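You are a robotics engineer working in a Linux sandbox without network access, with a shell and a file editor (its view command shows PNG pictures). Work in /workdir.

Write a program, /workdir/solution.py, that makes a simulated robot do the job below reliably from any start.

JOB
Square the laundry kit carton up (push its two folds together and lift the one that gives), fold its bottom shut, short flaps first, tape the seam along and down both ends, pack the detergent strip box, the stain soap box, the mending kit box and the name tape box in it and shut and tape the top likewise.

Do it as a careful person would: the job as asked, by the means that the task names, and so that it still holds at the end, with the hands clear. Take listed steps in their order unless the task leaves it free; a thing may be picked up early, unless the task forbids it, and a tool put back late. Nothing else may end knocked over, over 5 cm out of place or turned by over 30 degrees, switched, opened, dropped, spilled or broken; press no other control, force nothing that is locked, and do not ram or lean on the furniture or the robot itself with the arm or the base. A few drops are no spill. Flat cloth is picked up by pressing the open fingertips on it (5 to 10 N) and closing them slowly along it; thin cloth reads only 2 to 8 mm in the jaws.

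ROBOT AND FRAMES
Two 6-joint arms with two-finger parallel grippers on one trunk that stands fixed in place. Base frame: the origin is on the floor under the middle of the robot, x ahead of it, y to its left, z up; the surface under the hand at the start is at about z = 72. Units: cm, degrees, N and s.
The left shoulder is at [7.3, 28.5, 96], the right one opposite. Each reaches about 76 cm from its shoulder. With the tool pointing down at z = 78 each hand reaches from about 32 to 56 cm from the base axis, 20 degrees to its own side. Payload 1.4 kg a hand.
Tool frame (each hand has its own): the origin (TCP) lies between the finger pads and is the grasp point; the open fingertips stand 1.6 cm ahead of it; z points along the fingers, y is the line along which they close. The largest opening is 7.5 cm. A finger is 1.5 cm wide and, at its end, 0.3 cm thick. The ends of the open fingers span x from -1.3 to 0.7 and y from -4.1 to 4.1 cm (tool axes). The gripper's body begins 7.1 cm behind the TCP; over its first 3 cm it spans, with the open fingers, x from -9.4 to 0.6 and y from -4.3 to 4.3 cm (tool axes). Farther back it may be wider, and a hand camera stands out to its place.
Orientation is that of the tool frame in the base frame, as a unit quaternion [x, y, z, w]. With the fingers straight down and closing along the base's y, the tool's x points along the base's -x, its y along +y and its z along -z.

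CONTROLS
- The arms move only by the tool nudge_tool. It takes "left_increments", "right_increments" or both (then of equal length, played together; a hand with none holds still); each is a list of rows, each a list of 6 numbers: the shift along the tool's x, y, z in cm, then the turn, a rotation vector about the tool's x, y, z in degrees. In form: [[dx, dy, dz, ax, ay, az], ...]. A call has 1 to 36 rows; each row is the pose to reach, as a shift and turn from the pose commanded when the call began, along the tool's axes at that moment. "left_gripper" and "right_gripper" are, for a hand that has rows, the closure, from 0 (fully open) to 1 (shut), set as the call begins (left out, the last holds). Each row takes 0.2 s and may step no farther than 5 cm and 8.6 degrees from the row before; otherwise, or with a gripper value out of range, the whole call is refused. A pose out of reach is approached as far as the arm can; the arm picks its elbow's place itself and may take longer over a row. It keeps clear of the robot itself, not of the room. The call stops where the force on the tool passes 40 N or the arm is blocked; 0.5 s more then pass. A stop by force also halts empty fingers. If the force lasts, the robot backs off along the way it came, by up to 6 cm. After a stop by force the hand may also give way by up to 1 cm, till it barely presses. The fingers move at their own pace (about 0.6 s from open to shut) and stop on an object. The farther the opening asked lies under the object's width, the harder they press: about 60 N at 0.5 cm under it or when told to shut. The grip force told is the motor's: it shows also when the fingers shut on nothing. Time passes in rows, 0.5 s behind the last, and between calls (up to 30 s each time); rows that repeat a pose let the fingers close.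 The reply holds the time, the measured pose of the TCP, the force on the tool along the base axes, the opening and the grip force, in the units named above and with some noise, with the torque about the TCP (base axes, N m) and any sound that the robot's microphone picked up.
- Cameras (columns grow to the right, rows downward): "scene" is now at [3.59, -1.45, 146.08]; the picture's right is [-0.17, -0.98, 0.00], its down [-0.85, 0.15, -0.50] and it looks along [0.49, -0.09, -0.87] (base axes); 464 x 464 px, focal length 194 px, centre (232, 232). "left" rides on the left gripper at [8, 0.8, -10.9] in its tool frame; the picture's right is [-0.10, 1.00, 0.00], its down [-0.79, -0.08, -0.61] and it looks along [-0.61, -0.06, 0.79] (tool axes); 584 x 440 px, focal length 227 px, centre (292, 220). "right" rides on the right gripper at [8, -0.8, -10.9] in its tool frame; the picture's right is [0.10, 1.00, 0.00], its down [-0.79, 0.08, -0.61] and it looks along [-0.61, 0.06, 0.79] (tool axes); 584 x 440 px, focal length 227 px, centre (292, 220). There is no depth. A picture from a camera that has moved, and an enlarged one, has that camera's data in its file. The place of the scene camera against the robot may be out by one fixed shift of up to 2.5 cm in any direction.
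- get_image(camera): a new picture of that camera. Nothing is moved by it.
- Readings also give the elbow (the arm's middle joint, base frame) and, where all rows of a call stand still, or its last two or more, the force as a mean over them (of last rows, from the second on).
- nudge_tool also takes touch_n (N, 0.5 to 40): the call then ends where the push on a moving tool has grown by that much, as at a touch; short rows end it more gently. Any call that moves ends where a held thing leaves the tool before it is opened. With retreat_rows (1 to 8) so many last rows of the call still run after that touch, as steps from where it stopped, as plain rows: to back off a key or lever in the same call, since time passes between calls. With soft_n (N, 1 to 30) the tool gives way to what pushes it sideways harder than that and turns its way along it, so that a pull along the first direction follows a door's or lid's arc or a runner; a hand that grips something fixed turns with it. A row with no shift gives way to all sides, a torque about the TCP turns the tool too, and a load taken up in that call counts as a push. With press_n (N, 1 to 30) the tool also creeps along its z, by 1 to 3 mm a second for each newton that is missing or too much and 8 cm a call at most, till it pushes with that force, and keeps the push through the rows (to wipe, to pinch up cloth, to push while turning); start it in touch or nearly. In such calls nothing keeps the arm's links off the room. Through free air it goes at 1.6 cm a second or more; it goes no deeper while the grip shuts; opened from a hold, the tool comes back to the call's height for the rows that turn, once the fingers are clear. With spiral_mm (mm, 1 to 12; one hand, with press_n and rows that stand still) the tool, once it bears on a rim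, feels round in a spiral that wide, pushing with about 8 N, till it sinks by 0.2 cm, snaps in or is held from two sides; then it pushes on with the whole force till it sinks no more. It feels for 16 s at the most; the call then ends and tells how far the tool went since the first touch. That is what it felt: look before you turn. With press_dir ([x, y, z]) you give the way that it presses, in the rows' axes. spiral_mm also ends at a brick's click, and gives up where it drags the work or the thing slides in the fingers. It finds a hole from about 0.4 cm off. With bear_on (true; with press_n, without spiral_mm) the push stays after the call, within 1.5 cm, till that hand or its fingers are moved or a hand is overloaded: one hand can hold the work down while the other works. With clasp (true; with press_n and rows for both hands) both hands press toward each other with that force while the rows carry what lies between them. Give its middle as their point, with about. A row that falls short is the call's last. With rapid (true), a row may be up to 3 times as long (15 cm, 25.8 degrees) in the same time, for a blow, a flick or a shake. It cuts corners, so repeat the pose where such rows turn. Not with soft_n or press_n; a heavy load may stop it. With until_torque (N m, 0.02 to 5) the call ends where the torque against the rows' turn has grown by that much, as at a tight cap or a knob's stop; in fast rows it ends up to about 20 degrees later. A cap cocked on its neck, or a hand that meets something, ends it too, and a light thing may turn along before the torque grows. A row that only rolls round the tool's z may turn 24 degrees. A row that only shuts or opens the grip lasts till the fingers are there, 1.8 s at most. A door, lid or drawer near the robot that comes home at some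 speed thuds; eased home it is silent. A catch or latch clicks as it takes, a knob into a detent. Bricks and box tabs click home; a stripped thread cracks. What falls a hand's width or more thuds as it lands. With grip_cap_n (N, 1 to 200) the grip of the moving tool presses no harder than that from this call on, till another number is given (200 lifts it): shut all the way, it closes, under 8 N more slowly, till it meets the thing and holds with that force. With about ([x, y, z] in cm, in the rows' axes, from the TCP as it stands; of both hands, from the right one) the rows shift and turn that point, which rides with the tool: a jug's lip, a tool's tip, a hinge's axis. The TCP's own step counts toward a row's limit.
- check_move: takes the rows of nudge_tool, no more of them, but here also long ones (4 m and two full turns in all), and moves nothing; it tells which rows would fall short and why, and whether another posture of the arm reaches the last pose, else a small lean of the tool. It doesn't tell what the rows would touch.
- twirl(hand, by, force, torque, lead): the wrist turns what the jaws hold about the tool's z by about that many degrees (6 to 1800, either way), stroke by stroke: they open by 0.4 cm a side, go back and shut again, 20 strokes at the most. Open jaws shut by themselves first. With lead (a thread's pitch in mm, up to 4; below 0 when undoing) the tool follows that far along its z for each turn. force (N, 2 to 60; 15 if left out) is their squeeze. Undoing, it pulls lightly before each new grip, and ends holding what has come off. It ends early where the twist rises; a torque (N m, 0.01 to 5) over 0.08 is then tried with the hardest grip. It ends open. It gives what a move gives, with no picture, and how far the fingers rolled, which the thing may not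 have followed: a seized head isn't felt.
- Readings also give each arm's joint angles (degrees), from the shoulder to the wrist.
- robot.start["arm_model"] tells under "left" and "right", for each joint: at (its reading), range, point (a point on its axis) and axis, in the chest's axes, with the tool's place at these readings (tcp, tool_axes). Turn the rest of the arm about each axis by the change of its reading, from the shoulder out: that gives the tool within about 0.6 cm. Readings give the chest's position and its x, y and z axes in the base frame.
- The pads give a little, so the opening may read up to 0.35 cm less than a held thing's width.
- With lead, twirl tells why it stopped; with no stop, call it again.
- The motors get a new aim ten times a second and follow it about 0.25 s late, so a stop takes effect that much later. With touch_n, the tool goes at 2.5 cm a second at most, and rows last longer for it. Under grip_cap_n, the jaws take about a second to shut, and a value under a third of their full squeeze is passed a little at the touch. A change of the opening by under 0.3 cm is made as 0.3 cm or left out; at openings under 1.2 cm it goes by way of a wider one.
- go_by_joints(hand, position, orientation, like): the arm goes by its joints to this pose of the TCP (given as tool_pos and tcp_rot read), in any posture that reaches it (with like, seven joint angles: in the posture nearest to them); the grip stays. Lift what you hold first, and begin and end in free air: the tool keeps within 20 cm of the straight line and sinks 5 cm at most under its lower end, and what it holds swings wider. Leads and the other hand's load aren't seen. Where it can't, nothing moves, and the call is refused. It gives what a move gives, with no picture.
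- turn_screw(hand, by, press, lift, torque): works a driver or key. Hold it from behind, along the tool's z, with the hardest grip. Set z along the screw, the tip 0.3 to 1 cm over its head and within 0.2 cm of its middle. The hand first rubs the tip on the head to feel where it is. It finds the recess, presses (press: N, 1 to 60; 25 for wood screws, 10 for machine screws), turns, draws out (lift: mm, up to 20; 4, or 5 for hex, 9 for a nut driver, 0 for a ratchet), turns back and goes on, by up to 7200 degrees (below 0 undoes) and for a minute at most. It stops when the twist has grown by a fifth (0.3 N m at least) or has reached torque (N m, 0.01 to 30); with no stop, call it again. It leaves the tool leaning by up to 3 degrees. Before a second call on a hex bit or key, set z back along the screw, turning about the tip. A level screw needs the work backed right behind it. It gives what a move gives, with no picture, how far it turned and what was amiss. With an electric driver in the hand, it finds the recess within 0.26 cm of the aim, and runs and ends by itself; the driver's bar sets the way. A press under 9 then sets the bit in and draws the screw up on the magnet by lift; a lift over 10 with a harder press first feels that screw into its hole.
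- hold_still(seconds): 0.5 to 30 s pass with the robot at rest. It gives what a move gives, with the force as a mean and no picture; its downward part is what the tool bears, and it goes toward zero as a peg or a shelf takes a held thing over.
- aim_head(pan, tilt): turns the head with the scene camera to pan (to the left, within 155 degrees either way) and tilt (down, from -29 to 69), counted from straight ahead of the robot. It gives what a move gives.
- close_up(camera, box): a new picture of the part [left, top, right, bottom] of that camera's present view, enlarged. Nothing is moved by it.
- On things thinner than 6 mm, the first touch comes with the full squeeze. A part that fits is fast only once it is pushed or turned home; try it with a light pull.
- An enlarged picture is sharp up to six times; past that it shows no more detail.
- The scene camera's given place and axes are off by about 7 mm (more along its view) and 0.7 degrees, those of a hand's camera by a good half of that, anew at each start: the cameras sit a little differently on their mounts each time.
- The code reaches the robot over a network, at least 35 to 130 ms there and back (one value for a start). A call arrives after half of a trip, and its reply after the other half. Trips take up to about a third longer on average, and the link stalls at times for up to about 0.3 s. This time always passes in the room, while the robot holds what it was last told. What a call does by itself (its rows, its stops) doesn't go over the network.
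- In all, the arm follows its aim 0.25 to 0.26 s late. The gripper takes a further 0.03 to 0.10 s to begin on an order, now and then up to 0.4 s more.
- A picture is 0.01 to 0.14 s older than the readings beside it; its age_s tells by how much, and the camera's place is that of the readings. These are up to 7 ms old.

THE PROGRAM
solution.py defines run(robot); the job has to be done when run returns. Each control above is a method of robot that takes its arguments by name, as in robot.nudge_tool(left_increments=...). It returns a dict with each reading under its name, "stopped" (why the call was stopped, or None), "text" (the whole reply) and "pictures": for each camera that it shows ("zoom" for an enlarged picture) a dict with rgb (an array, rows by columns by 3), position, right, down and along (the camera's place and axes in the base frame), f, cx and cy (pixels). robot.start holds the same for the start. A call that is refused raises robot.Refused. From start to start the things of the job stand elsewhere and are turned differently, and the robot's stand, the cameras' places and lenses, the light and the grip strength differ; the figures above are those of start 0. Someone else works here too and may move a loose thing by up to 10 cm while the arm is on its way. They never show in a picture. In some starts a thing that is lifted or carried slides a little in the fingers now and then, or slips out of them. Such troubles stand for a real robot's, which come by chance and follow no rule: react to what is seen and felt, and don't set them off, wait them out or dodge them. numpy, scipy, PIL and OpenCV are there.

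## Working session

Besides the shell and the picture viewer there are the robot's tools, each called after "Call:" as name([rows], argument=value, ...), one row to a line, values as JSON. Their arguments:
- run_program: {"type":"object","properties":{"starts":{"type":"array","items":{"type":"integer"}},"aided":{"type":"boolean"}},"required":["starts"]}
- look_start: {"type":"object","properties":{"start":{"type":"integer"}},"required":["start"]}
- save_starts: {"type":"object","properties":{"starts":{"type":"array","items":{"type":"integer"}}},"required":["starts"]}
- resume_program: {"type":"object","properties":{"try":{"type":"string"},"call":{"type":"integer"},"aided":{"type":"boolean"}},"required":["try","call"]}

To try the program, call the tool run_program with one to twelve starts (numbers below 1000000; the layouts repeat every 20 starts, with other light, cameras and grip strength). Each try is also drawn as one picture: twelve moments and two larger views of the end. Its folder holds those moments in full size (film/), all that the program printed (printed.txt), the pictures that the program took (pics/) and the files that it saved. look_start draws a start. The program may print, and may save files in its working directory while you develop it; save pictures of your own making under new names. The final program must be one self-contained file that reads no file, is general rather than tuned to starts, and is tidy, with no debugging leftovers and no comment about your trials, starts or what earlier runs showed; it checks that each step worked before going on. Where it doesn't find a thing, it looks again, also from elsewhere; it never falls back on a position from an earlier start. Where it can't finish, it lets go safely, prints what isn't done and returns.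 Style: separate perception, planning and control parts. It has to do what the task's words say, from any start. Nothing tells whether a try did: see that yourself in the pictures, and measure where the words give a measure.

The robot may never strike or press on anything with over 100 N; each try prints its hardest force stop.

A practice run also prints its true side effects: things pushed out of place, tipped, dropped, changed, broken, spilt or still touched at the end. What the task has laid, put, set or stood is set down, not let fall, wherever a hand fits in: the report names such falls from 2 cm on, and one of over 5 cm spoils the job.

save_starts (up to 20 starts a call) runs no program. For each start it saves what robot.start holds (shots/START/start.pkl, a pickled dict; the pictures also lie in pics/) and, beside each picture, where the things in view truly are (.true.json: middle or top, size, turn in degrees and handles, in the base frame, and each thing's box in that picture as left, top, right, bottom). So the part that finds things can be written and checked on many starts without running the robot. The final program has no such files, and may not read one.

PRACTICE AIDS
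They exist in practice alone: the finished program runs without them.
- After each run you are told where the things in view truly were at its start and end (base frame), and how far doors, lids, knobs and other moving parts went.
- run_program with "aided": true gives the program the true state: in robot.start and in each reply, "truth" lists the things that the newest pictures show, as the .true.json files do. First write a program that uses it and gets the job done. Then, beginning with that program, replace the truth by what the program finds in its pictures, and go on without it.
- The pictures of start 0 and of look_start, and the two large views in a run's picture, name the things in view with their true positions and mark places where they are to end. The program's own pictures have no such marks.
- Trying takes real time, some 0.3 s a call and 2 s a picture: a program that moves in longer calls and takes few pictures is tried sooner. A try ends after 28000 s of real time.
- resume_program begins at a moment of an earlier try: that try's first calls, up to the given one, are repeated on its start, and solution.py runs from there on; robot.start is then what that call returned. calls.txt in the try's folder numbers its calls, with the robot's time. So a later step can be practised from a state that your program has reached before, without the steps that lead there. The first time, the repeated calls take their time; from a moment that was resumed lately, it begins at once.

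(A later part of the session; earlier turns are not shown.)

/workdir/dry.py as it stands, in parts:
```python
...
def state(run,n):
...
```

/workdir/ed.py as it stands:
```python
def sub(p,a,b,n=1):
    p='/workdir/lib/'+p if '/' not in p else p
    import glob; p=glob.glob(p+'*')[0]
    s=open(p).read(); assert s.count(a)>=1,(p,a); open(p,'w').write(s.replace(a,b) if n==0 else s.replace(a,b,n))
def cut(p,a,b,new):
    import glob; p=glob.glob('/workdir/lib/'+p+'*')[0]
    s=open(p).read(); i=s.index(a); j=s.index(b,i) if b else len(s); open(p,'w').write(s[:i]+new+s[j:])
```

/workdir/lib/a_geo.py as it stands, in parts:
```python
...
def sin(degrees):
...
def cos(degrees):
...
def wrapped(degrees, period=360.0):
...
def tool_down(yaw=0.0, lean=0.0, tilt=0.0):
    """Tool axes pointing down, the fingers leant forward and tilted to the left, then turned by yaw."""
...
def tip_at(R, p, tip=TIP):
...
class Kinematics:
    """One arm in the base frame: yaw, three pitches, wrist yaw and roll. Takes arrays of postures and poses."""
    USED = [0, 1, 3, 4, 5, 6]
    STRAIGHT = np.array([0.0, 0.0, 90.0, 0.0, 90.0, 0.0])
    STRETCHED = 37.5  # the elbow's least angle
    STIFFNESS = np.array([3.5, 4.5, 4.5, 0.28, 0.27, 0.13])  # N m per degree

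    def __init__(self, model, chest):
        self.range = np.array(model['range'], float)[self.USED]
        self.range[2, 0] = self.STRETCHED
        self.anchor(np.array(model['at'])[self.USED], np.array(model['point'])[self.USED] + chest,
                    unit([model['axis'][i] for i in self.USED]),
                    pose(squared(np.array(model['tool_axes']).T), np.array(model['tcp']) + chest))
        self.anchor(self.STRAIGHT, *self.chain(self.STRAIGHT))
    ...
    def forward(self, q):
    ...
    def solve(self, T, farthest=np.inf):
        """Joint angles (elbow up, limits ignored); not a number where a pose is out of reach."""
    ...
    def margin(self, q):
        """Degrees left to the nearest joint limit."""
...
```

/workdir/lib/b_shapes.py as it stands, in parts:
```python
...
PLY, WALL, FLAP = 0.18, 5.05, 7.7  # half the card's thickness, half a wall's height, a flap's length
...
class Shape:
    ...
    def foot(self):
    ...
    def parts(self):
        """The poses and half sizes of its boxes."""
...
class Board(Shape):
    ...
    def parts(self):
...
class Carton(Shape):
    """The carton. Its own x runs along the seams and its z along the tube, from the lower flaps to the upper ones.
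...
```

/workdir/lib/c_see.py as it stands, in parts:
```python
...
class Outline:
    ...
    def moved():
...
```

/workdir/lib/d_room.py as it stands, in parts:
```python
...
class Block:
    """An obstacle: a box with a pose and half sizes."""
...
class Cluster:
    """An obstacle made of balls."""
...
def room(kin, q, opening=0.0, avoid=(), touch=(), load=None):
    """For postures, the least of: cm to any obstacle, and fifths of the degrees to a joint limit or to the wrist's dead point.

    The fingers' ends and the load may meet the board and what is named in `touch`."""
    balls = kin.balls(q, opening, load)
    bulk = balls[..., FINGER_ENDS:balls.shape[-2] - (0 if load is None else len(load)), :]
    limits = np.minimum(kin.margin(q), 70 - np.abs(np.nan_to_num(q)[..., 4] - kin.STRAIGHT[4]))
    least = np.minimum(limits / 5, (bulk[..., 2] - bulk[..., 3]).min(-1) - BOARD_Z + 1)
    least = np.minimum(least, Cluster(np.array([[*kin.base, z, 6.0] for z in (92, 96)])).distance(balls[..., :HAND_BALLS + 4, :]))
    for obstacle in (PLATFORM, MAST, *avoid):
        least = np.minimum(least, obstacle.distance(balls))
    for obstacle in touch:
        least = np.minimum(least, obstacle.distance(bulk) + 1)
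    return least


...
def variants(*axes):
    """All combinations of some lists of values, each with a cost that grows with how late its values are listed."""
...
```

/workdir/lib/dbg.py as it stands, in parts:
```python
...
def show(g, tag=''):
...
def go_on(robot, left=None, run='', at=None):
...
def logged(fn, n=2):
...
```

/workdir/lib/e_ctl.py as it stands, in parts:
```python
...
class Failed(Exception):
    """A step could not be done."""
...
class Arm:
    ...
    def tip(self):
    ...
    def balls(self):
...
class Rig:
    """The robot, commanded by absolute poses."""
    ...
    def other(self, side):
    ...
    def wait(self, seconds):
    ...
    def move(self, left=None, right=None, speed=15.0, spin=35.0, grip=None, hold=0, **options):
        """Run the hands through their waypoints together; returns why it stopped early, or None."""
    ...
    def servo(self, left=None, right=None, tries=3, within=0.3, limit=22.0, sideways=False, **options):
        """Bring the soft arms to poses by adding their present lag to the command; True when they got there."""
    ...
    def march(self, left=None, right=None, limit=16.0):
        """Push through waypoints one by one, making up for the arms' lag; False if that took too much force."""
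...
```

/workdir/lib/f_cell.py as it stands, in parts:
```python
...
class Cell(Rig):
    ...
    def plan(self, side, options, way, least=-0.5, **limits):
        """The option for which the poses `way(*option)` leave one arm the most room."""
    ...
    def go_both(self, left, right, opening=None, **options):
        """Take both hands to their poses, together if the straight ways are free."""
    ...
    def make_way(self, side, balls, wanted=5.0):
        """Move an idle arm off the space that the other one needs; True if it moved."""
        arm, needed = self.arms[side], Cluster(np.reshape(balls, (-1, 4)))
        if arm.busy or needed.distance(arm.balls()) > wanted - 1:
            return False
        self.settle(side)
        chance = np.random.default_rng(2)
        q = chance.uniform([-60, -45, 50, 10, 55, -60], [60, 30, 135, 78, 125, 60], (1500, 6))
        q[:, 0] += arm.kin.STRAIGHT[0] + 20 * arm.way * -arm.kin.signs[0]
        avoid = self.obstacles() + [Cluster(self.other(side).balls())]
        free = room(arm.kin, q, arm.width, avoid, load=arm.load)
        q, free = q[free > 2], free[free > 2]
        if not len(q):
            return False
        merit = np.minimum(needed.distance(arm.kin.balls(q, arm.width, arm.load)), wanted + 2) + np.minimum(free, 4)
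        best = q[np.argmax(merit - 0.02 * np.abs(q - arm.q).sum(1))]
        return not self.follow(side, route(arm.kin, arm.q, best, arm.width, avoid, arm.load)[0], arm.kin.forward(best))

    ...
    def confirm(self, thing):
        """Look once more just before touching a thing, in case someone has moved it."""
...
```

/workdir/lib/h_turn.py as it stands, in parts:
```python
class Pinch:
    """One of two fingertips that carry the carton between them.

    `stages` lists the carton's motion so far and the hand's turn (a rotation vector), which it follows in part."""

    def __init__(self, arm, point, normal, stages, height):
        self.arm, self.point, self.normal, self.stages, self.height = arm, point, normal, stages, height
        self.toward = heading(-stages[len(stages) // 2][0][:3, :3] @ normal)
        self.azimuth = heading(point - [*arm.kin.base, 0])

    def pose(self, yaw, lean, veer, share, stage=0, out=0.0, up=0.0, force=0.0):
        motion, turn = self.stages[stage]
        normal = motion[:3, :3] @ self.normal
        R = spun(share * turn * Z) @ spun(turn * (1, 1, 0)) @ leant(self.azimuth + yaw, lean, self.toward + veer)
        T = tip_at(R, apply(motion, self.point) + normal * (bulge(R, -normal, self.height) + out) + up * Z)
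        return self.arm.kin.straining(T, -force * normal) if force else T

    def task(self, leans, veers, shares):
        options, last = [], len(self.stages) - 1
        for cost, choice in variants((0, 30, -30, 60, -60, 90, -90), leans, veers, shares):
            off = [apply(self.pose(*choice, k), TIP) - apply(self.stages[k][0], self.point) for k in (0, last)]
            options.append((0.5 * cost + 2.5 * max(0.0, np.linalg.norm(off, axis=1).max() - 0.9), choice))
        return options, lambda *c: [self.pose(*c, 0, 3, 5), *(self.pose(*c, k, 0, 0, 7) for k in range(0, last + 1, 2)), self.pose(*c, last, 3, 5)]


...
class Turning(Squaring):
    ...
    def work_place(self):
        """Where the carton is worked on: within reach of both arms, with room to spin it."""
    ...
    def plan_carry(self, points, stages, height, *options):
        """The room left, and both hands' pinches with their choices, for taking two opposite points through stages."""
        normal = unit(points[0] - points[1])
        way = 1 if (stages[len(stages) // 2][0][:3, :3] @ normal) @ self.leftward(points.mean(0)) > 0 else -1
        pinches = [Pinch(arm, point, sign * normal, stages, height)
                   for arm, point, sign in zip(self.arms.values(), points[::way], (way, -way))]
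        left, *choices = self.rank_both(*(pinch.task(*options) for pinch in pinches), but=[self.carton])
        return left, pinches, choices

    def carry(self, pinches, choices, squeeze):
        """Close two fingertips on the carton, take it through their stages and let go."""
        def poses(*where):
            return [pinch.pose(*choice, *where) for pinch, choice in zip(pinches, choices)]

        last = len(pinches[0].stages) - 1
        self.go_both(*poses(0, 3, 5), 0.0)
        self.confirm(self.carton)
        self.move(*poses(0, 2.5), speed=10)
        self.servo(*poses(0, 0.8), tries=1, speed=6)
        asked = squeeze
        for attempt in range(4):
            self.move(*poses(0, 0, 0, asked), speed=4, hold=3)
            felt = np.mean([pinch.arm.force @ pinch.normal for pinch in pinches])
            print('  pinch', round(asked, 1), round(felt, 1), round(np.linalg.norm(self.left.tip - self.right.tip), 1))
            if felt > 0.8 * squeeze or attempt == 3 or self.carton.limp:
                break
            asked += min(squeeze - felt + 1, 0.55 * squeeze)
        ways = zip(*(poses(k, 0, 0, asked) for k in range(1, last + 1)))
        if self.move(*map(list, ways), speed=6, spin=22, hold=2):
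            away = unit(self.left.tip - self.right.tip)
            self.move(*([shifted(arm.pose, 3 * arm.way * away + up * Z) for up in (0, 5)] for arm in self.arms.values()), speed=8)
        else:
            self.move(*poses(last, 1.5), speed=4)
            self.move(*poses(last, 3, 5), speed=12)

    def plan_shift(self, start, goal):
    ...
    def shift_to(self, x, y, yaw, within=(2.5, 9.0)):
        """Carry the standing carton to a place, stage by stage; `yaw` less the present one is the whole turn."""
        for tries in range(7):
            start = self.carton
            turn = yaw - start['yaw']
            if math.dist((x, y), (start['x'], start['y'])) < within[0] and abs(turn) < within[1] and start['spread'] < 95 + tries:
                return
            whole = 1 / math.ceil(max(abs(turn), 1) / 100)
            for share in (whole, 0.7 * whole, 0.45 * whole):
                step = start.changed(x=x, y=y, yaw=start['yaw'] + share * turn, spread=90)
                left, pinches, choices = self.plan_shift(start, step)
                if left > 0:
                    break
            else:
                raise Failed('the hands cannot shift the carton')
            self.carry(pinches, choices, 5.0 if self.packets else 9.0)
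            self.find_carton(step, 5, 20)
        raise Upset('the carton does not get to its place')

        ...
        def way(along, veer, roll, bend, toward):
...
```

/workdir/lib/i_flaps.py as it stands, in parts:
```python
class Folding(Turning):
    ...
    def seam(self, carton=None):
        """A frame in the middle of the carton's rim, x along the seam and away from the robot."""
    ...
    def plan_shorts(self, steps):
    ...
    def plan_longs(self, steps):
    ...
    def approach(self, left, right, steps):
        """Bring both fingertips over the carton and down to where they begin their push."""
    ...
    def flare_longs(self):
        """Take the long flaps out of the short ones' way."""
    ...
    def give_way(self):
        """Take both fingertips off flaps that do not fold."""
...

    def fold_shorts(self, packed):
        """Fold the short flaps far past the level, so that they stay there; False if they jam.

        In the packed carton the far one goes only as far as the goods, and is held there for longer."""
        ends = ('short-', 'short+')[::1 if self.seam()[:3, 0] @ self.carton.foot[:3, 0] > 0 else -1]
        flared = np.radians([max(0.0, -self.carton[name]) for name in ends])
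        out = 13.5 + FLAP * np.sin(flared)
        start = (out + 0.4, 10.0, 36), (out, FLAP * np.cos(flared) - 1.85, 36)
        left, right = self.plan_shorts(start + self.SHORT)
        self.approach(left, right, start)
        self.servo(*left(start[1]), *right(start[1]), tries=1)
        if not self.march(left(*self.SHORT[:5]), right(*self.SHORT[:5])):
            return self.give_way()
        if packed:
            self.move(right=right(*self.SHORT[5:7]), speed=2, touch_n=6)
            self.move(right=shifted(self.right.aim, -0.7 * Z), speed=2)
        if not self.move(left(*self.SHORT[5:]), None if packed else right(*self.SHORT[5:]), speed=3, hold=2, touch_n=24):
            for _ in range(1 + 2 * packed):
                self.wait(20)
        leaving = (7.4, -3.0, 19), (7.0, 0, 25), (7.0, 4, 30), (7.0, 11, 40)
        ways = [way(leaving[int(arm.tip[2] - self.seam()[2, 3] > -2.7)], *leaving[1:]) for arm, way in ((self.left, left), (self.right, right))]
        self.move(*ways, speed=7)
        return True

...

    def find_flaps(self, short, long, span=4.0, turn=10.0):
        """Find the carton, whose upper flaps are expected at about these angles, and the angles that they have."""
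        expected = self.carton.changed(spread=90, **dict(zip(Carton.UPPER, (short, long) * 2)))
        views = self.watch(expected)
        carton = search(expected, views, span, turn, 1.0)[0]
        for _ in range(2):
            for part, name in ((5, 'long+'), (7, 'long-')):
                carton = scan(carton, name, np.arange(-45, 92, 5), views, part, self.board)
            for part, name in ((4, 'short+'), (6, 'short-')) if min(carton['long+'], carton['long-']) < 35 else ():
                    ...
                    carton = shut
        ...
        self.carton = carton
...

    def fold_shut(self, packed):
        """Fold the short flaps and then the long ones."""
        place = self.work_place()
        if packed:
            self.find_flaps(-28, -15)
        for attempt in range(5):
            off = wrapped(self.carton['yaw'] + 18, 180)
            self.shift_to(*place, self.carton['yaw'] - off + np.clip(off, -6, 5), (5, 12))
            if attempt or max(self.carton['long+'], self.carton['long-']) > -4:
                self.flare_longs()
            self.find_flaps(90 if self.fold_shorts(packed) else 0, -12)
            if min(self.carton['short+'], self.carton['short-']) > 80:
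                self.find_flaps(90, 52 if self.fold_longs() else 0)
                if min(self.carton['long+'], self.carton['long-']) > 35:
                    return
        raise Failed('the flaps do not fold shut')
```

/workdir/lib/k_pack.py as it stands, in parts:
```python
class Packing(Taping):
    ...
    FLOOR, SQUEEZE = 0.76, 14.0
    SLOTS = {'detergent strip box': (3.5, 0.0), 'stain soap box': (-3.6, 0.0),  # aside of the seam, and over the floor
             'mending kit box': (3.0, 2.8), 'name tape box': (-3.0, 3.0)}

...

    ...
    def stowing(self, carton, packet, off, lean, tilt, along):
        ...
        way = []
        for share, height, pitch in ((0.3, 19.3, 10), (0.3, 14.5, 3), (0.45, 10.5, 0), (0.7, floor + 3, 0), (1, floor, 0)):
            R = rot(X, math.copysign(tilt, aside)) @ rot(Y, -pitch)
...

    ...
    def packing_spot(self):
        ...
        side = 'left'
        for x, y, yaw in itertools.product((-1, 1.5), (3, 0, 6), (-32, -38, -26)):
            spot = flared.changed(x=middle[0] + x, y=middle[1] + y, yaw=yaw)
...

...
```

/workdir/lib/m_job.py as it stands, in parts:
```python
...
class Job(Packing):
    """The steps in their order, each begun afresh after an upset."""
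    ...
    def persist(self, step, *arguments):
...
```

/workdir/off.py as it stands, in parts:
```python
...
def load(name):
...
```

```bash
cd /workdir; for s in 24 26 31; do echo == $s; grep -v "edge\|inside\|pinch\|confirm\|fit \|lid\|pair -99\|  pack" runs/113_start$s/log.txt | cut -c1-150 | head -n 36; done
```

```text
== 24
#24 63s begin | 39,-19/-88 2,0,0,0,0 
#59 150s square | 40,-11/89 92,0,0,0,0 
  stand right 0.8 [  3.  50.  -1.  44. -80.] 1.1
#77 196s stand | 37,-9/13 87,0,0,0,0 
#284 570s <lambd | 37,-9/-20 90,90,55,90,55 
  tape 39 -13 -66 3.0 [ 44. -50.  26.]
  pair 0.6 ((90, 50, 30, 0.3), (-30, 38, 0, 0.6))
  taped True 1.0
#379 764s tape_e | 39,-12/-64 90,90,90,90,90 rip snap
  pair -2.5 ((-60, 50, 30, 0.3), (-30, 28, -30, 0.6))
  pair -0.1 ((-90, 50, 30, 0.3), (-30, 38, 0, 0.6))
  pair 0.1 ((-60, 28, -30, 0.9), (-90, 28, -30, 0.3))
!! limit right [-6. 53. 46. 89. 63. 66.]
  taped True 1.0
#487 972s tape_e | 40,-12/-63 90,90,90,90,90 rip snap
  pair -0.1 ((60, 65, 0, 0.6), (-60, 55, 0, 0.6))
  tip {-548: np.float64(1.2), -368: np.float64(-0.1)}
  tip {-528: np.float64(1.5)}
#540 1082s <lambd | 37,-10/76 90,0,0,0,0 
  fill left 38 -7 -26
#559 1130s shift_ | 38,-7/-30 90,0,0,0,0 
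#589 1177s open_w | 38,-7/-33 90,-33,-17,-29,-34 
  stow [ 1.3 24.  13.   3.8] depth 0.1
#611 1215s pack | 38,-7/-33 90,-33,-17,-29,-34 
  stow [ 0.  12.  18.   2.2] depth 0.6
#633 1254s pack | 38,-7/-33 90,-33,-17,-29,-34 
#638 L p=30.9,13.6,79.2 c=30.9,13.6,79.2 F=0,-0,-1 w=7.17  STOP row 22: the arm would meet the robot's body; short by 0.4 cm a q=[ 36.   1. 160. -22. 
#640 L p=31.0,13.6,80.4 c=31.0,13.6,80.4 F=-0,-1,-1 w=7.17  STOP ow 2: the arm would meet the robot's body; short by 1.8 cm and q=[ 36.  -3. 160. -18.
#643 L p=31.3,14.4,79.1 c=31.3,14.4,79.1 F=-0,-0,-0 w=7.17  STOP ow 9: the arm would meet the robot's body; short by 1.0 cm and q=[ 37.   2. 160. -23.
#645 L p=31.3,14.4,79.6 c=31.3,14.4,79.6 F=0,0,-1 w=7.17  STOP ow 1: the arm would meet the robot's body; short by 1.0 cm and q=[ 37.  -0. 160. -21. 1
#648 L p=31.2,14.4,79.0 c=31.2,14.4,79.0 F=1,-0,-0 w=7.17  STOP ow 9: the arm would meet the robot's body; short by 1.0 cm and q=[ 37.   2. 161. -23. 
#650 L p=31.2,14.3,79.3 c=31.2,14.3,79.3 F=0,-0,-0 w=7.17  STOP ow 1: the arm would meet the robot's body; short by 1.3 cm and q=[ 37.   1. 160. -22. 
#653 L p=31.2,13.8,79.2 c=31.2,13.8,79.2 F=1,-1,-0 w=7.17  STOP ow 9: the arm would meet the robot's body; short by 0.8 cm and q=[ 37.   2. 161. -24. 
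#655 L p=31.2,13.8,79.2 c=31.2,13.8,79.2 F=0,-0,0 w=7.17  STOP ow 1: the arm would meet the robot's body; short by 1.5 cm and q=[ 37.   2. 161. -24.  
the left arm is blocked; trying again
#676 L p=30.8,13.9,76.5 c=30.8,13.9,76.5 F=0,-0,-1 w=4.9  STOP ow 3: the arm would meet the robot's body; short by 0.8 cm and q=[ 35.  11. 163. -36.  
== 26
#24 67s begin | 36,-16/-90 2,0,0,0,0 
#59 153s square | 39,-6/83 92,0,0,0,0 
  stand right 2.1 [  3.  50.  -1.  44. -80.] 0.0
#76 193s stand | 38,-12/16 91,0,0,0,0 
#149 339s <lambd | 36,-14/-10 90,90,51,90,53 
  tape 37 -14 -42 4.0 [ 37. -50.  16.]
  taped True 1.0
#224 482s tape_e | 37,-14/-37 90,90,90,90,90 rip snap
  pair 0.9 ((-30, 38, 0, 0.6), (-90, 28, -30, 0.3))
  taped True 1.0
#317 656s tape_e | 37,-15/-40 90,90,90,90,90 rip snap
  tip {-550: np.float64(1.4), -370: np.float64(1.4)}
  tip {-555: np.float64(2.9)}
#366 743s <lambd | 33,-13/64 90,0,0,0,0 
  fill left 36 -11 -26
#382 777s shift_ | 36,-11/-26 90,0,0,0,0 
#414 833s open_w | 36,-11/-28 90,-29,-20,-32,-20 
!! limit left [ 56.  57.  39.  63. 110.  23.]
  stow [ 1.3 24.   8.   3. ] depth 0.7
#436 874s pack | 36,-11/-28 90,-29,-20,-32,-20 
  stow [ 0.  12.  18.   2.2] depth 3.0
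something in the carton is in the way of the stain soap box; trying again
!! limit left [49. 45. 39. 70. 83. 27.]
  stow [ 0.  12.  18.   2.2] depth 3.0
something in the carton is in the way of the stain soap box; trying again
!! limit left [49. 45. 39. 70. 82. 26.]
  stow [ 0.  18.  18.   3.8] depth 2.8
#521 1021s pack | 36,-11/-28 90,-29,-20,-32,-20 
  stow [ 0.  24.   8.   3.8] depth 0.1
#543 1059s pack | 36,-11/-28 90,-29,-20,-32,-20 
  stow [ 1.3 18.  13.   2.2] depth 0.3
#567 1097s pack | 36,-11/-28 90,-29,-20,-32,-20 
#754 1728s <lambd | 35,-10/-24 90,90,-22,70,-20 
Stopped: the flaps do not fold shut. Not done: fold the top shut; tape the top; put the tape gun back.
== 31
#23 55s begin | 35,-17/90 2,0,0,0,0 
#56 134s square | 39,-7/85 91,0,0,0,0 
  stand right 2.3 [  3.  50.  -1.  44. -80.] 1.4
!! limit left [-135.  -16.   62. -111.   73. -164.]
#58 L p=23.1,22.3,145.2 c=23.1,22.3,145.2 F=-0,-0,-0 w=7.5  STOP row 23: the arm can't take that pose from this posture; short 
#77 188s stand | 36,-10/12 90,0,0,0,0 
#152 342s <lambd | 35,-11/-5 90,90,51,90,53 
  tape 36 -13 -42 4.0 [ 36. -51.  16.]
the tape gun has slipped out of the fingers; trying again
the tape gun has slipped out of the fingers; trying again
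  taped True 1.0
#328 689s tape_e | 36,-14/-39 90,90,90,90,90 rip snap
  taped True 1.0
#402 843s tape_e | 36,-14/-41 90,90,90,90,90 rip snap
  pair 1.0 ((60, 55, 20, 0.6), (0, 55, -20, 0.6))
  tip {-548: np.float64(1.0), -368: np.float64(1.4)}
  pair 0.8 ((30, 65, 20, 0.6), (-90, 55, 0, 0.6))
  tip {-376: np.float64(0.8), -196: np.float64(1.8)}
  tip {-187: np.float64(2.1)}
#469 983s <lambd | 37,-11/82 90,0,0,0,0 
  fill left 35 -10 -38
#487 1022s shift_ | 35,-10/-39 90,0,0,0,0 
#519 1070s open_w | 35,-11/-40 90,-29,-21,-34,-21 
  stow [ 1.3 24.  13.   3.8] depth 0.7
#541 1112s pack | 35,-11/-40 90,-29,-21,-34,-21 
  stow [ 0.  18.  18.   3.8] depth 3.4
something in the carton is in the way of the stain soap box; trying again
  stow [-1.3 12.  18.   3. ] depth 3.4
something in the carton is in the way of the stain soap box; trying again
!! limit left [49. 45. 39. 72. 77. 16.]
  stow [ 0.  18.  18.   3.8] depth 3.5
#624 1249s pack | 35,-11/-40 90,-29,-21,-34,-21 
  stow [-1.3 18.   8.   3.8] depth 0.5
#646 1287s pack | 35,-11/-40 90,-29,-21,-34,-21 
the name tape box was not gripped; trying again
  stow [-1.3 18.   8.   3.8] depth 0.4
```

```bash
cd /workdir; grep -h "meet the robot" runs/1[01]*/log.txt runs/09*/log.txt | sed 's/.*\(#[0-9]* [LR] p=[^ ]*\).*q=/\1 /' | awk '!s[$2 $5 $6 $7]++' | head -20; sed -n '/#676/,$p' runs/113_start24/log.txt | cut -c1-190 | head -8;  cat tr.py | head -30
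```

```text
#167 L p=36.0,3.6,100.8 c=28.2,9.1,105.9 F=0,-0,1 w=7.51 R p=22.7,-19.4,95.0 c=22.7,-19.4,95.0 F=-1,-1,-1 w=7.51 Bb=54 Fb=54 Lb=101 Rb=97  STOP row 12: the arm would meet the robot's body; short by 0.6 cm a
#62 R p=23.4,-19.3,92.0 c=23.4,-19.3,92.0 F=-0,0,-0 w=4.99  STOP ow 1: the arm would meet the robot's body; short by 1.0 cm and
#89 R p=23.1,-19.3,92.0 c=23.1,-19.3,92.0 F=0,0,0 w=4.99  STOP ow 1: the arm would meet the robot's body; short by 1.1 cm and
#116 R p=23.2,-19.4,92.4 c=23.2,-19.4,92.4 F=0,0,1 w=4.99  STOP ow 1: the arm would meet the robot's body; short by 1.5 cm and
#142 R p=23.5,-19.4,92.2 c=23.5,-19.4,92.2 F=-1,-1,-1 w=4.99  STOP ow 1: the arm would meet the robot's body; short by 1.2 cm and
#165 R p=23.1,-19.5,92.5 c=23.1,-19.5,92.5 F=-0,-0,1 w=4.99  STOP row 12: the arm would meet the robot's body; short by 0.3 cm a
#169 R p=23.1,-19.3,92.6 c=23.1,-19.3,92.6 F=-1,-0,1 w=4.99  STOP ow 2: the arm would meet the robot's body; short by 0.4 cm and
#173 R p=23.1,-19.4,92.6 c=23.1,-19.4,92.6 F=1,0,1 w=4.99  STOP ow 2: the arm would meet the robot's body; short by 0.5 cm and
#177 R p=23.0,-19.2,92.7 c=23.0,-19.2,92.7 F=1,-0,0 w=4.99  STOP ow 2: the arm would meet the robot's body; short by 0.5 cm and
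#167 L p=35.5,4.0,101.4 [ 27. -42. 137.  52.  86.   3.]
#479 R p=-37.2,7.6,-10.4 [ 69.  51.  78.  13.  65. -20.]
#497 R p=-35.9,5.9,-9.9 [ 67.  53.  72.  25.  57. -15.]
#495 L p=20.1,25.1,79.7 [ 25.  22. 130.  54.  86. -44.]
#393 L p=34.7,6.9,86.2 [-16. -14. 172. -28.  34. -18.]
#497 L p=38.2,-0.6,89.1 [-36.  12. 169. -27.  15. -39.]
#503 R p=29.6,-26.3,82.8 [-36.  12. 169. -27.  15. -40.]
#638 L p=30.9,13.6,79.2 [ 36.   1. 160. -22.  96.   6.]
#640 L p=31.0,13.6,80.4 [ 36.  -3. 160. -18.  96.   6.]
#643 L p=31.3,14.4,79.1 [ 37.   2. 160. -23. 100.   6.]
#645 L p=31.3,14.4,79.6 [ 37.  -0. 160. -21. 100.   6.]
#676 L p=30.8,13.9,76.5 c=30.8,13.9,76.5 F=0,-0,-1 w=4.9  STOP ow 3: the arm would meet the robot's body; short by 0.8 cm and q=[ 35.  11. 163. -36.  95.   6.]
  pack mendi 2.5 (0, 1.3, 24, 0)
  confirm mending kit box 0.74 0.74 [0. 6.] 3
  stow [ 1.3 24.  13.   3.8] depth 0.5
  inside 2.3 1.9 6.9 0.0
#704 1365s pack | 38,-7/-33 90,-33,-17,-29,-34 
  pack name  1.8 (0, 0, 0, 7)
  stow [ 0.  12.  18.   2.2] depth -0.1
import pickle,glob,sys
exec(open('/workdir/dry.py').read())
src=open('/workdir/lib/dbg.py').read(); exec(src[src.index('def true_frame'):src.index('def show')])
run,a,b=sys.argv[1],int(sys.argv[2]),int(sys.argv[3]); last=None
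for f in sorted(glob.glob(f'/workdir/runs/{run}*/v*s.pkl'),key=lambda f:int(f.split('/v')[-1][:-5])):
    n=int(f.split('/v')[-1][:-5])
    if a<=n<=b:
        d=pickle.load(open(f,'rb'))
        class G: truth=d['truth']
        C=true_frame(G); c=d['carton']
        if C is None: continue
        fl=' '.join(f"{k.split()[1][0].upper()}{k.split()[2][0]}{t['now']:.0f}" for k,t in sorted(G.truth.items()) if k.endswith('flap') and ('top' in k)==(C[2,0]>.5)) if len(sys.argv)>4 else ''
        s=f"{C[0,3]:.1f},{C[1,3]:.1f},{C[2,3]:.0f}/{wrapped(heading(C[:3,1]),180):.0f} {fl} | {c[1][:3]} "+','.join(f'{c[0][k]:.0f}' for k in ('x','y'))+f"/{wrapped(c[0]['yaw'],180):.0f} "+(','.join(f'{c[0][k]:.0f}' for k in ('spread',)+Carton.UPPER) if fl else '')
        if s!=last: print(n,s)
        last=s
```

```bash
cd /workdir; sed -n '690,730p' runs/113_start31/calls.txt | cut -c1-150; sed -n '77,200p' runs/113_start24/calls.txt | grep -n "close_up\|hold_still" | cut -c1-60 | tr '\n' ';'
```

```text
690 1363.7 s nudge_tool
691 1363.8 s close_up
692 1363.9 s get_image
693 1364.0 s get_image
694 1370.5 s nudge_tool
695 1370.6 s close_up
696 1370.7 s get_image
697 1370.7 s get_image
698 1372.7 s nudge_tool
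699 1374.1 s nudge_tool
700 1376.5 s nudge_tool
701 1378.7 s nudge_tool
702 1380.2 s nudge_tool
703 1381.4 s nudge_tool
704 1382.3 s go_by_joints
705 1383.1 s go_by_joints
706 1390.1 s nudge_tool
707 1391.7 s nudge_tool
708 1391.8 s close_up
709 1391.8 s get_image
710 1392.0 s get_image
711 1395.5 s nudge_tool
712 1397.7 s nudge_tool
713 1397.7 s close_up
714 1397.8 s get_image
715 1397.9 s get_image
716 1400.1 s nudge_tool
717 1400.8 s nudge_tool
718 1403.0 s nudge_tool
719 1404.2 s nudge_tool
720 1405.4 s nudge_tool
721 1406.6 s nudge_tool
722 1407.3 s nudge_tool
723 1408.5 s nudge_tool
724 1409.7 s nudge_tool
725 1410.5 s nudge_tool
726 1413.5 s nudge_tool
727 1414.4 s nudge_tool
728 1419.5 s nudge_tool
729 1440.0 s hold_still
730 1460.6 s hold_still
4:80 204.9 s close_up;16:92 224.7 s close_up;21:97 231.2 s close_up;30:106 241.7 s hold_still;34:110 249.1 s close_up;50:126 271.4 s close_up;55:131 282.9 s close_up;67:143 303.4 s close_up;72:148 311.0 s close_up;79:155 319.8 s hold_still;83:159 327.2 s close_up;102:178 352.0 s close_up;107:183 363.7 s close_up;119:195 382.4 s close_up;124:200 390.5 s close_up;
```

```bash
cd /workdir; python3 tr.py 113_start31 685 735 f; echo; python3 tr.py 113_start24 76 285 f
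```

```text
(no output)
```

```bash
cd /workdir; cat sh.py; ls runs/113_start31/ | grep "^v\(69\|70\|71\).*png" | tr '\n' ' '; python3 sh.py 113_start31 4 380 691 695 708 713
```

```text
import sys,cv2,numpy as np,glob
d=sys.argv[1]; d=glob.glob(f'/workdir/runs/{d}*')[0]; cols=int(sys.argv[2]); w=int(sys.argv[3])
ims=[]
for n in sys.argv[4:]:
    for f in sorted(glob.glob(f'{d}/v{n}*.png')):
        im=cv2.imread(f); im=cv2.resize(im,(w,int(w*im.shape[0]/im.shape[1])),interpolation=cv2.INTER_AREA); cv2.putText(im,f[-8:-4],(3,14),0,.5,(0,255,0),1); ims.append(im)
h=max(i.shape[0] for i in ims); M=np.zeros((h*((len(ims)+cols-1)//cols),w*cols,3),np.uint8)
for j,i in enumerate(ims): M[h*(j//cols):h*(j//cols)+i.shape[0],w*(j%cols):w*(j%cols)+i.shape[1]]=i
cv2.imwrite('/workdir/v/m.png',M)
v691s.png v692l.png v693r.png v695s.png v696l.png v697r.png v708s.png v709l.png v710r.png v713s.png v714l.png v715r.png 
```

View /workdir/v/m.png

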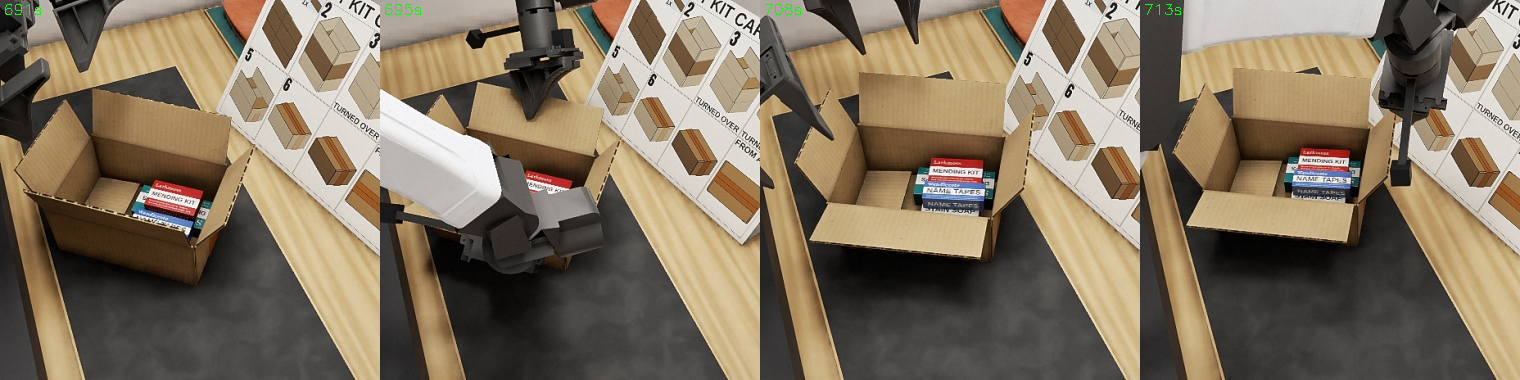

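```bash
cd /workdir; python3 sh.py 113_start24 5 300 080s 092s 110s 126s 143s 159s 178s 195s 211s 21[2-9]s 2[23]?s; python3 - <<'EOF'
import pickle,glob
for f in sorted(glob.glob('/workdir/runs/113_start24/v*s.pkl')):
    n=int(f[-8:-5])
    if 76<n<285:
        c=pickle.load(open(f,'rb'))['carton'][0]; print(n,[round(c[k]) for k in ('x','y','yaw','spread','short+','long+','short-','long-')],end='; ')
EOF
```

```text
80 [37, -9, -167, 87, 0, 0, 0, 0]; 92 [37, -10, -193, 90, 0, 0, 0, 0]; 97 [37, -10, -193, 88, 0, 0, 0, 0]; 110 [37, -10, -193, 88, 0, -12, 0, -12]; 126 [37, -10, -193, 88, 0, -12, 0, -12]; 131 [37, -10, -192, 97, 36, -24, 37, -20]; 143 [37, -10, -193, 90, 36, -24, 37, -20]; 148 [38, -11, -189, 94, 36, -24, 37, -20]; 159 [38, -11, -189, 94, 36, -12, 37, -12]; 178 [38, -11, -189, 94, 36, -12, 37, -12]; 183 [38, -11, -188, 95, 44, -23, 45, -18]; 195 [37, -10, -193, 90, 44, -23, 45, -18]; 200 [37, -12, -187, 99, 44, -23, 45, -18]; 212 [37, -10, -193, 90, 44, -23, 45, -18]; 217 [39, -9, -194, 101, 44, -23, 45, -18]; 229 [37, -10, -193, 90, 44, -23, 45, -18]; 234 [37, -10, -204, 90, 44, -23, 45, -18]; 245 [37, -10, -204, 90, 44, -12, 45, -12]; 261 [37, -10, -204, 90, 44, -12, 45, -12]; 266 [37, -9, -201, 88, 90, -27, 90, -16]; 282 [37, -9, -201, 88, 90, -27, 90, -16]; 
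```

View /workdir/v/m.png

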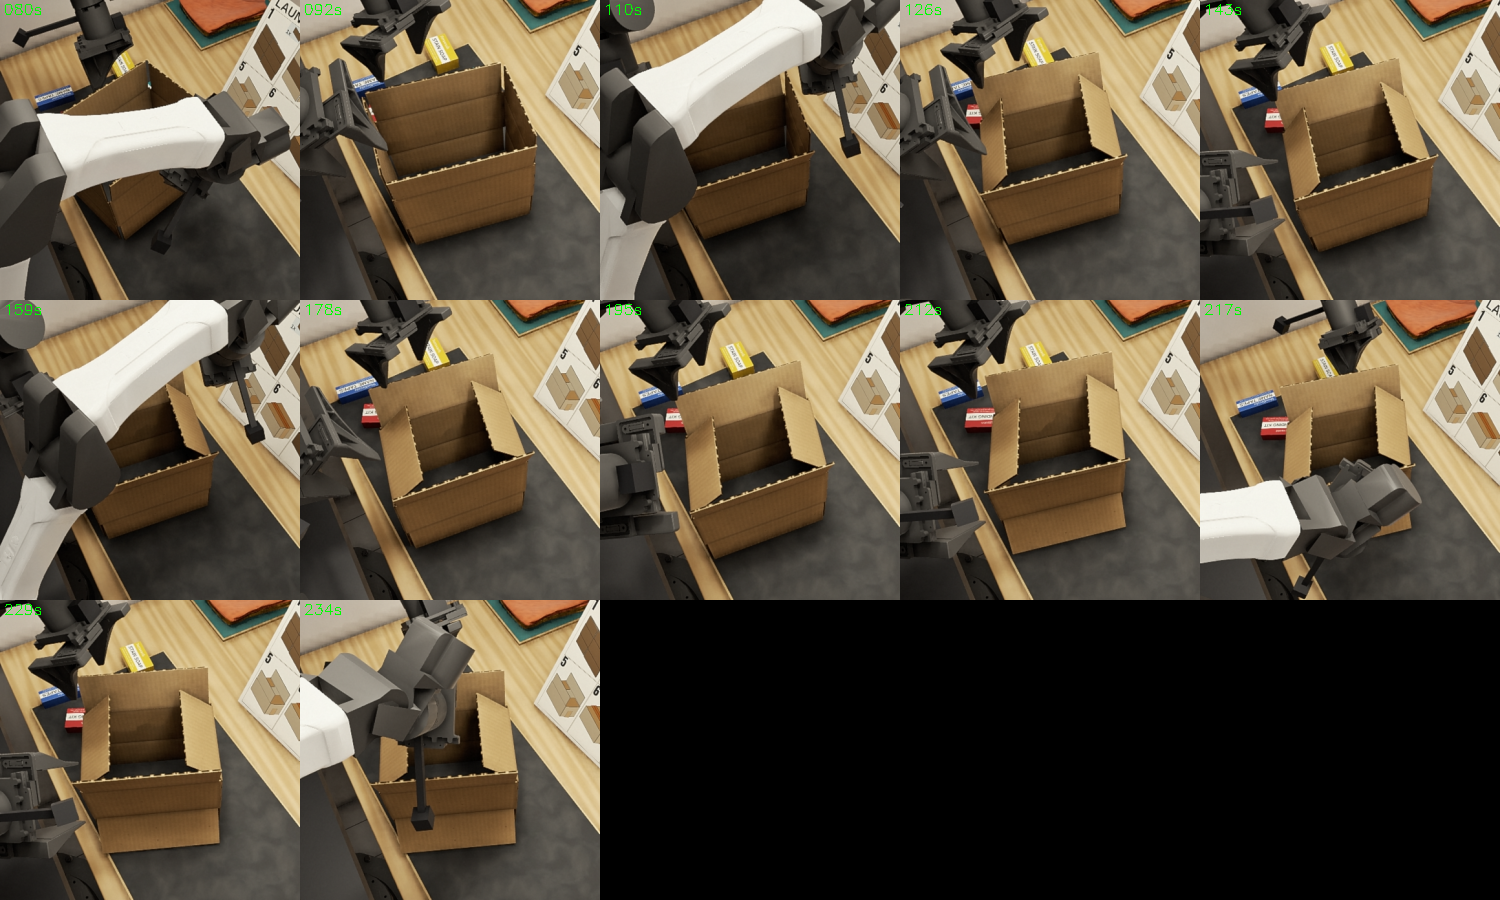

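```bash
cd /workdir; cp -r lib lib_bak14; python3 - <<'EOF'
from ed import *
# flared flaps stand in the way of a pinch
sub('h_','''    `stages` lists the carton's motion so far and the hand's turn (a rotation vector), which it follows in part."""

    def __init__(self, arm, point, normal, stages, height):
        self.arm, self.point, self.normal, self.stages, self.height = arm, point, normal, stages, height
''','''    `stages` lists the carton's motion so far and the hand's turn (a rotation vector), which it follows in part.
    The wall rises `height` above the fingertip, and the hand comes and goes `clear` cm out from it."""

    def __init__(self, arm, point, normal, stages, height, clear):
        self.arm, self.point, self.normal, self.stages, self.height, self.clear = arm, point, normal, stages, height, clear
''')
sub('h_','''[self.pose(*c, 0, 3, 5), *(self.pose(*c, k, 0, 0, 7) for k in range(0, last + 1, 2)), self.pose(*c, last, 3, 5)]''',
'''[self.pose(*c, 0, self.clear, 5), *(self.pose(*c, k, 0, 0, 7) for k in range(0, last + 1, 2)),
                                    self.pose(*c, last, self.clear, 5)]''')
sub('h_','''        pinches = [Pinch(arm, point, sign * normal, stages, height)
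''','''        flare = max(0.0, *(-self.carton[name] for name in Carton.UPPER))
        pinches = [Pinch(arm, point, sign * normal, stages, height, 3 + 0.7 * FLAP * sin(flare))
''')
sub('h_','''        last = len(pinches[0].stages) - 1
        self.go_both(*poses(0, 3, 5), 0.0)
        self.confirm(self.carton)
        self.move(*poses(0, 2.5), speed=10)
''','''        last, clear = len(pinches[0].stages) - 1, pinches[0].clear
        self.go_both(*poses(0, clear, 5), 0.0)
        self.confirm(self.carton)
        self.move(*poses(0, clear - 0.5), speed=10)
''')
sub('h_','''            self.move(*poses(last, 1.5), speed=4)
            self.move(*poses(last, 3, 5), speed=12)
''','''            self.move(*poses(last, clear - 1.5), speed=4)
            self.move(*poses(last, clear, 5), speed=12)
''')
sub('h_','''        """Carry the standing carton to a place, stage by stage; `yaw` less the present one is the whole turn."""''',
'''        """Carry the standing carton to a place, stage by stage; True if it had to be moved.

        `yaw` less the present one is the whole turn."""''')
sub('h_','''start['spread'] < 95 + tries:
                return
''','''start['spread'] < 95 + tries:
                return tries > 0
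''')
# elbow limit and parking postures
sub('a_','''    STRETCHED = 37.5  # the elbow's least angle
''','''    STRETCHED, FOLDED = 37.5, 158.0  # the elbow's least angle, and the one at which the forearm meets the body
''')
sub('d_','''    limits = np.minimum(kin.margin(q), 70 - np.abs(np.nan_to_num(q)[..., 4] - kin.STRAIGHT[4]))
''','''    elbow, side = np.nan_to_num(q)[..., 2], np.nan_to_num(q)[..., 4]
    limits = np.minimum(kin.margin(q), np.minimum(70 - np.abs(side - kin.STRAIGHT[4]), 2 * (kin.FOLDED - elbow)))
''')
sub('f_','''        q, free = q[free > 2], free[free > 2]
''','''        able = (free > 2) & (np.abs(arm.kin.solve(arm.kin.forward(q)) - q).max(1) < 1) & (arm.kin.forward(q)[:, 2, 3] < 125)
        q, free = q[able], free[able]
''')
# packing
sub('k_',"(3.5, 0.0), 'stain soap box': (-3.6, 0.0)","(3.9, 0.0), 'stain soap box': (-4.0, 0.0)")
sub('k_',"(0.45, 10.5, 0), (0.7, floor + 3, 0), (1, floor, 0))","(0.5, 10.5, 0), (1, floor + 3.8, 0), (1, floor, 0))")
sub('k_',"(-32, -38, -26)","(-28, -34, -22)")
# folding
cut('i_','    def fold_shorts(self, packed):','    def find_flaps','''    def ends(self):
        """The short flaps by the hand that folds them."""
        return dict(zip(self.arms, ('short-', 'short+')[::1 if self.seam()[:3, 0] @ self.carton.foot[:3, 0] > 0 else -1]))

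    def fold_shorts(self, packed):
        """Fold the short flaps far past the level, so that they stay there; False if they jam.

        In the packed carton the far one goes only as far as the goods."""
        flared = np.radians([max(0.0, -self.carton[name]) for name in self.ends().values()])
        out = 13.5 + FLAP * np.sin(flared)
        start = (out + 0.4, 10.0, 36), (out, FLAP * np.cos(flared) - 1.85, 36)
        left, right = self.plan_shorts(start + self.SHORT)
        self.approach(left, right, start)
        self.servo(*left(start[1]), *right(start[1]), tries=1)
        if not self.march(left(*self.SHORT[:5]), right(*self.SHORT[:5])):
            return self.give_way()
        if packed:
            self.move(right=right(*self.SHORT[5:7]), speed=2, touch_n=4)
        if not self.move(left(*self.SHORT[5:]), None if packed else right(*self.SHORT[5:]), speed=3, hold=2, touch_n=24):
            self.wait(20)
        leaving = (7.4, -3.0, 19), (7.0, 0, 25), (7.0, 4, 30), (7.0, 11, 40)
        ways = [way(leaving[int(arm.tip[2] - self.seam()[2, 3] > -2.7)], *leaving[1:]) for arm, way in ((self.left, left), (self.right, right))]
        self.move(*ways, speed=7)
        return True

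    def fold_over(self, side, ways):
        """Fold the long flaps in turn, one hand holding its short flap down till the other long flap lies over it."""
        arm, first = self.arms[side], self.other(side)
        S, (T, half) = self.seam(), self.carton.parts()
        folding = first.kin.balls(first.kin.solve(np.array(ways[first.side](*self.LONG[:7]))))

        def over(yaw, lean, out, height):
            return S @ tip_at(tool_down(-arm.way * yaw, lean), [-arm.way * out, 3.0 * arm.way, height])

        hold = self.plan(side, variants((85, 72, 98, 60), (32, 26, 38), (7.3, 6.3)), lambda *c: [over(*c, height) for height in (11, -1)], -2.0,
                         but=[self.carton], touch=[Block(T[i], half[i]) for i in (5, 7)], avoid=[Cluster(folding.reshape(-1, 4))])
        self.go_both(**{side: over(*hold, 11), first.side: ways[first.side](self.LONG[0])[0]}, opening=0.0)
        self.confirm(self.carton)
        self.move(**{side: over(*hold, 3)}, speed=8)
        self.servo(**{side: over(*hold, -0.9)}, tries=2, speed=3)
        self.move(**{first.side: ways[first.side](self.LONG[1])}, speed=8)
        folded = self.march(**{first.side: ways[first.side](*self.LONG[2:7])})
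        self.move(**{side: [over(*hold, 4), over(*hold, 11)] + ways[side](*self.LONG[:2]) * folded}, speed=8)
        return folded and self.march(**{side: ways[side](*self.LONG[2:7])})

    def fold_longs(self, holder):
        """Fold the long flaps and press their creases; False if they are held up by the short ones."""
        left, right = self.plan_longs(self.LONG)
        if holder:
            folded = self.fold_over(holder, dict(left=left, right=right))
        else:
            self.approach(left, right, self.LONG)
            folded = self.march(left(*self.LONG[2:7]), right(*self.LONG[2:7]))
        if not folded:
            return self.give_way()
        self.move(left(*self.LONG[7:]), right(*self.LONG[7:]), speed=4)
        self.move(left((2.9, 0.4, 46, 0, 10)), right((2.9, 0.4, 46, 0, 10)), speed=2)
        self.wait(20)
        leaving = (3.3, 2.6, 44), (5, 6, 44), (9, 12, 40)
        self.move(left(*leaving), right(*leaving), speed=8)
        return True

''')
cut('i_','    def fold_shut(self, packed):',None,'''    def fold_shut(self, packed):
        """Fold the short flaps and then the long ones."""
        place = self.work_place()
        if packed:
            self.find_flaps(-28, -15)
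        for attempt in range(5):
            off = wrapped(self.carton['yaw'] + 19, 180)
            if self.shift_to(*place, self.carton['yaw'] - off + np.clip(off, -8, 6), (5 + 2 * packed, 12)) and (packed or attempt):
                self.find_flaps(self.carton['short+'], self.carton['long+'])
            if attempt or max(self.carton['long+'], self.carton['long-']) > -4:
                self.flare_longs()
            self.find_flaps(90 if self.fold_shorts(packed) else 0, -12)
            raised = [side for side, name in self.ends().items() if self.carton[name] <= 80] or ['right'] * packed
            if len(raised) < 2 and min(self.carton['short+'], self.carton['short-']) > 50:
                self.find_flaps(90, 52 if self.fold_longs(*raised or [None]) else 0)
                if min(self.carton['long+'], self.carton['long-']) > 35:
                    return
        raise Failed('the flaps do not fold shut')
''')
EOF
cat > lib/x3.py <<'EOF'
def run(robot):
    g=go_on(robot,None,'113')
    def work():
        g.body=2; g.ref=g.seam()
        for name in ('fold_over',) if len(g.steps)<5 else ('fold_shorts','flare_longs','carry'):
            def wrap(f):
                def w(self,*a):
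                    Rig.VERBOSE=Rig.SPLIT=True; g.ref=g.seam(); print(f.__name__)
                    try: return f(self,*a)
                    finally: Rig.VERBOSE=Rig.SPLIT=False
                return w
            setattr(Job,name,wrap(getattr(Job,name)))
        fc=Job.find_flaps
        def find_flaps(self,*a,**k):
            v=fc(self,*a,**k); self.show('found'); return v
        Job.find_flaps=find_flaps
        g.persist(g.fold_shut,len(g.steps)<5)
    logged(work, 1)
EOF
./mkj x3; python3 - <<'EOF'
import pickle
for s,n in ((22,607),(24,77)):
    S=pickle.load(open(f'/workdir/runs/113_start{s}/state.pkl','rb')); print(pickle.loads(S[n])['left_steps'])
EOF
```

```text
3
7
```

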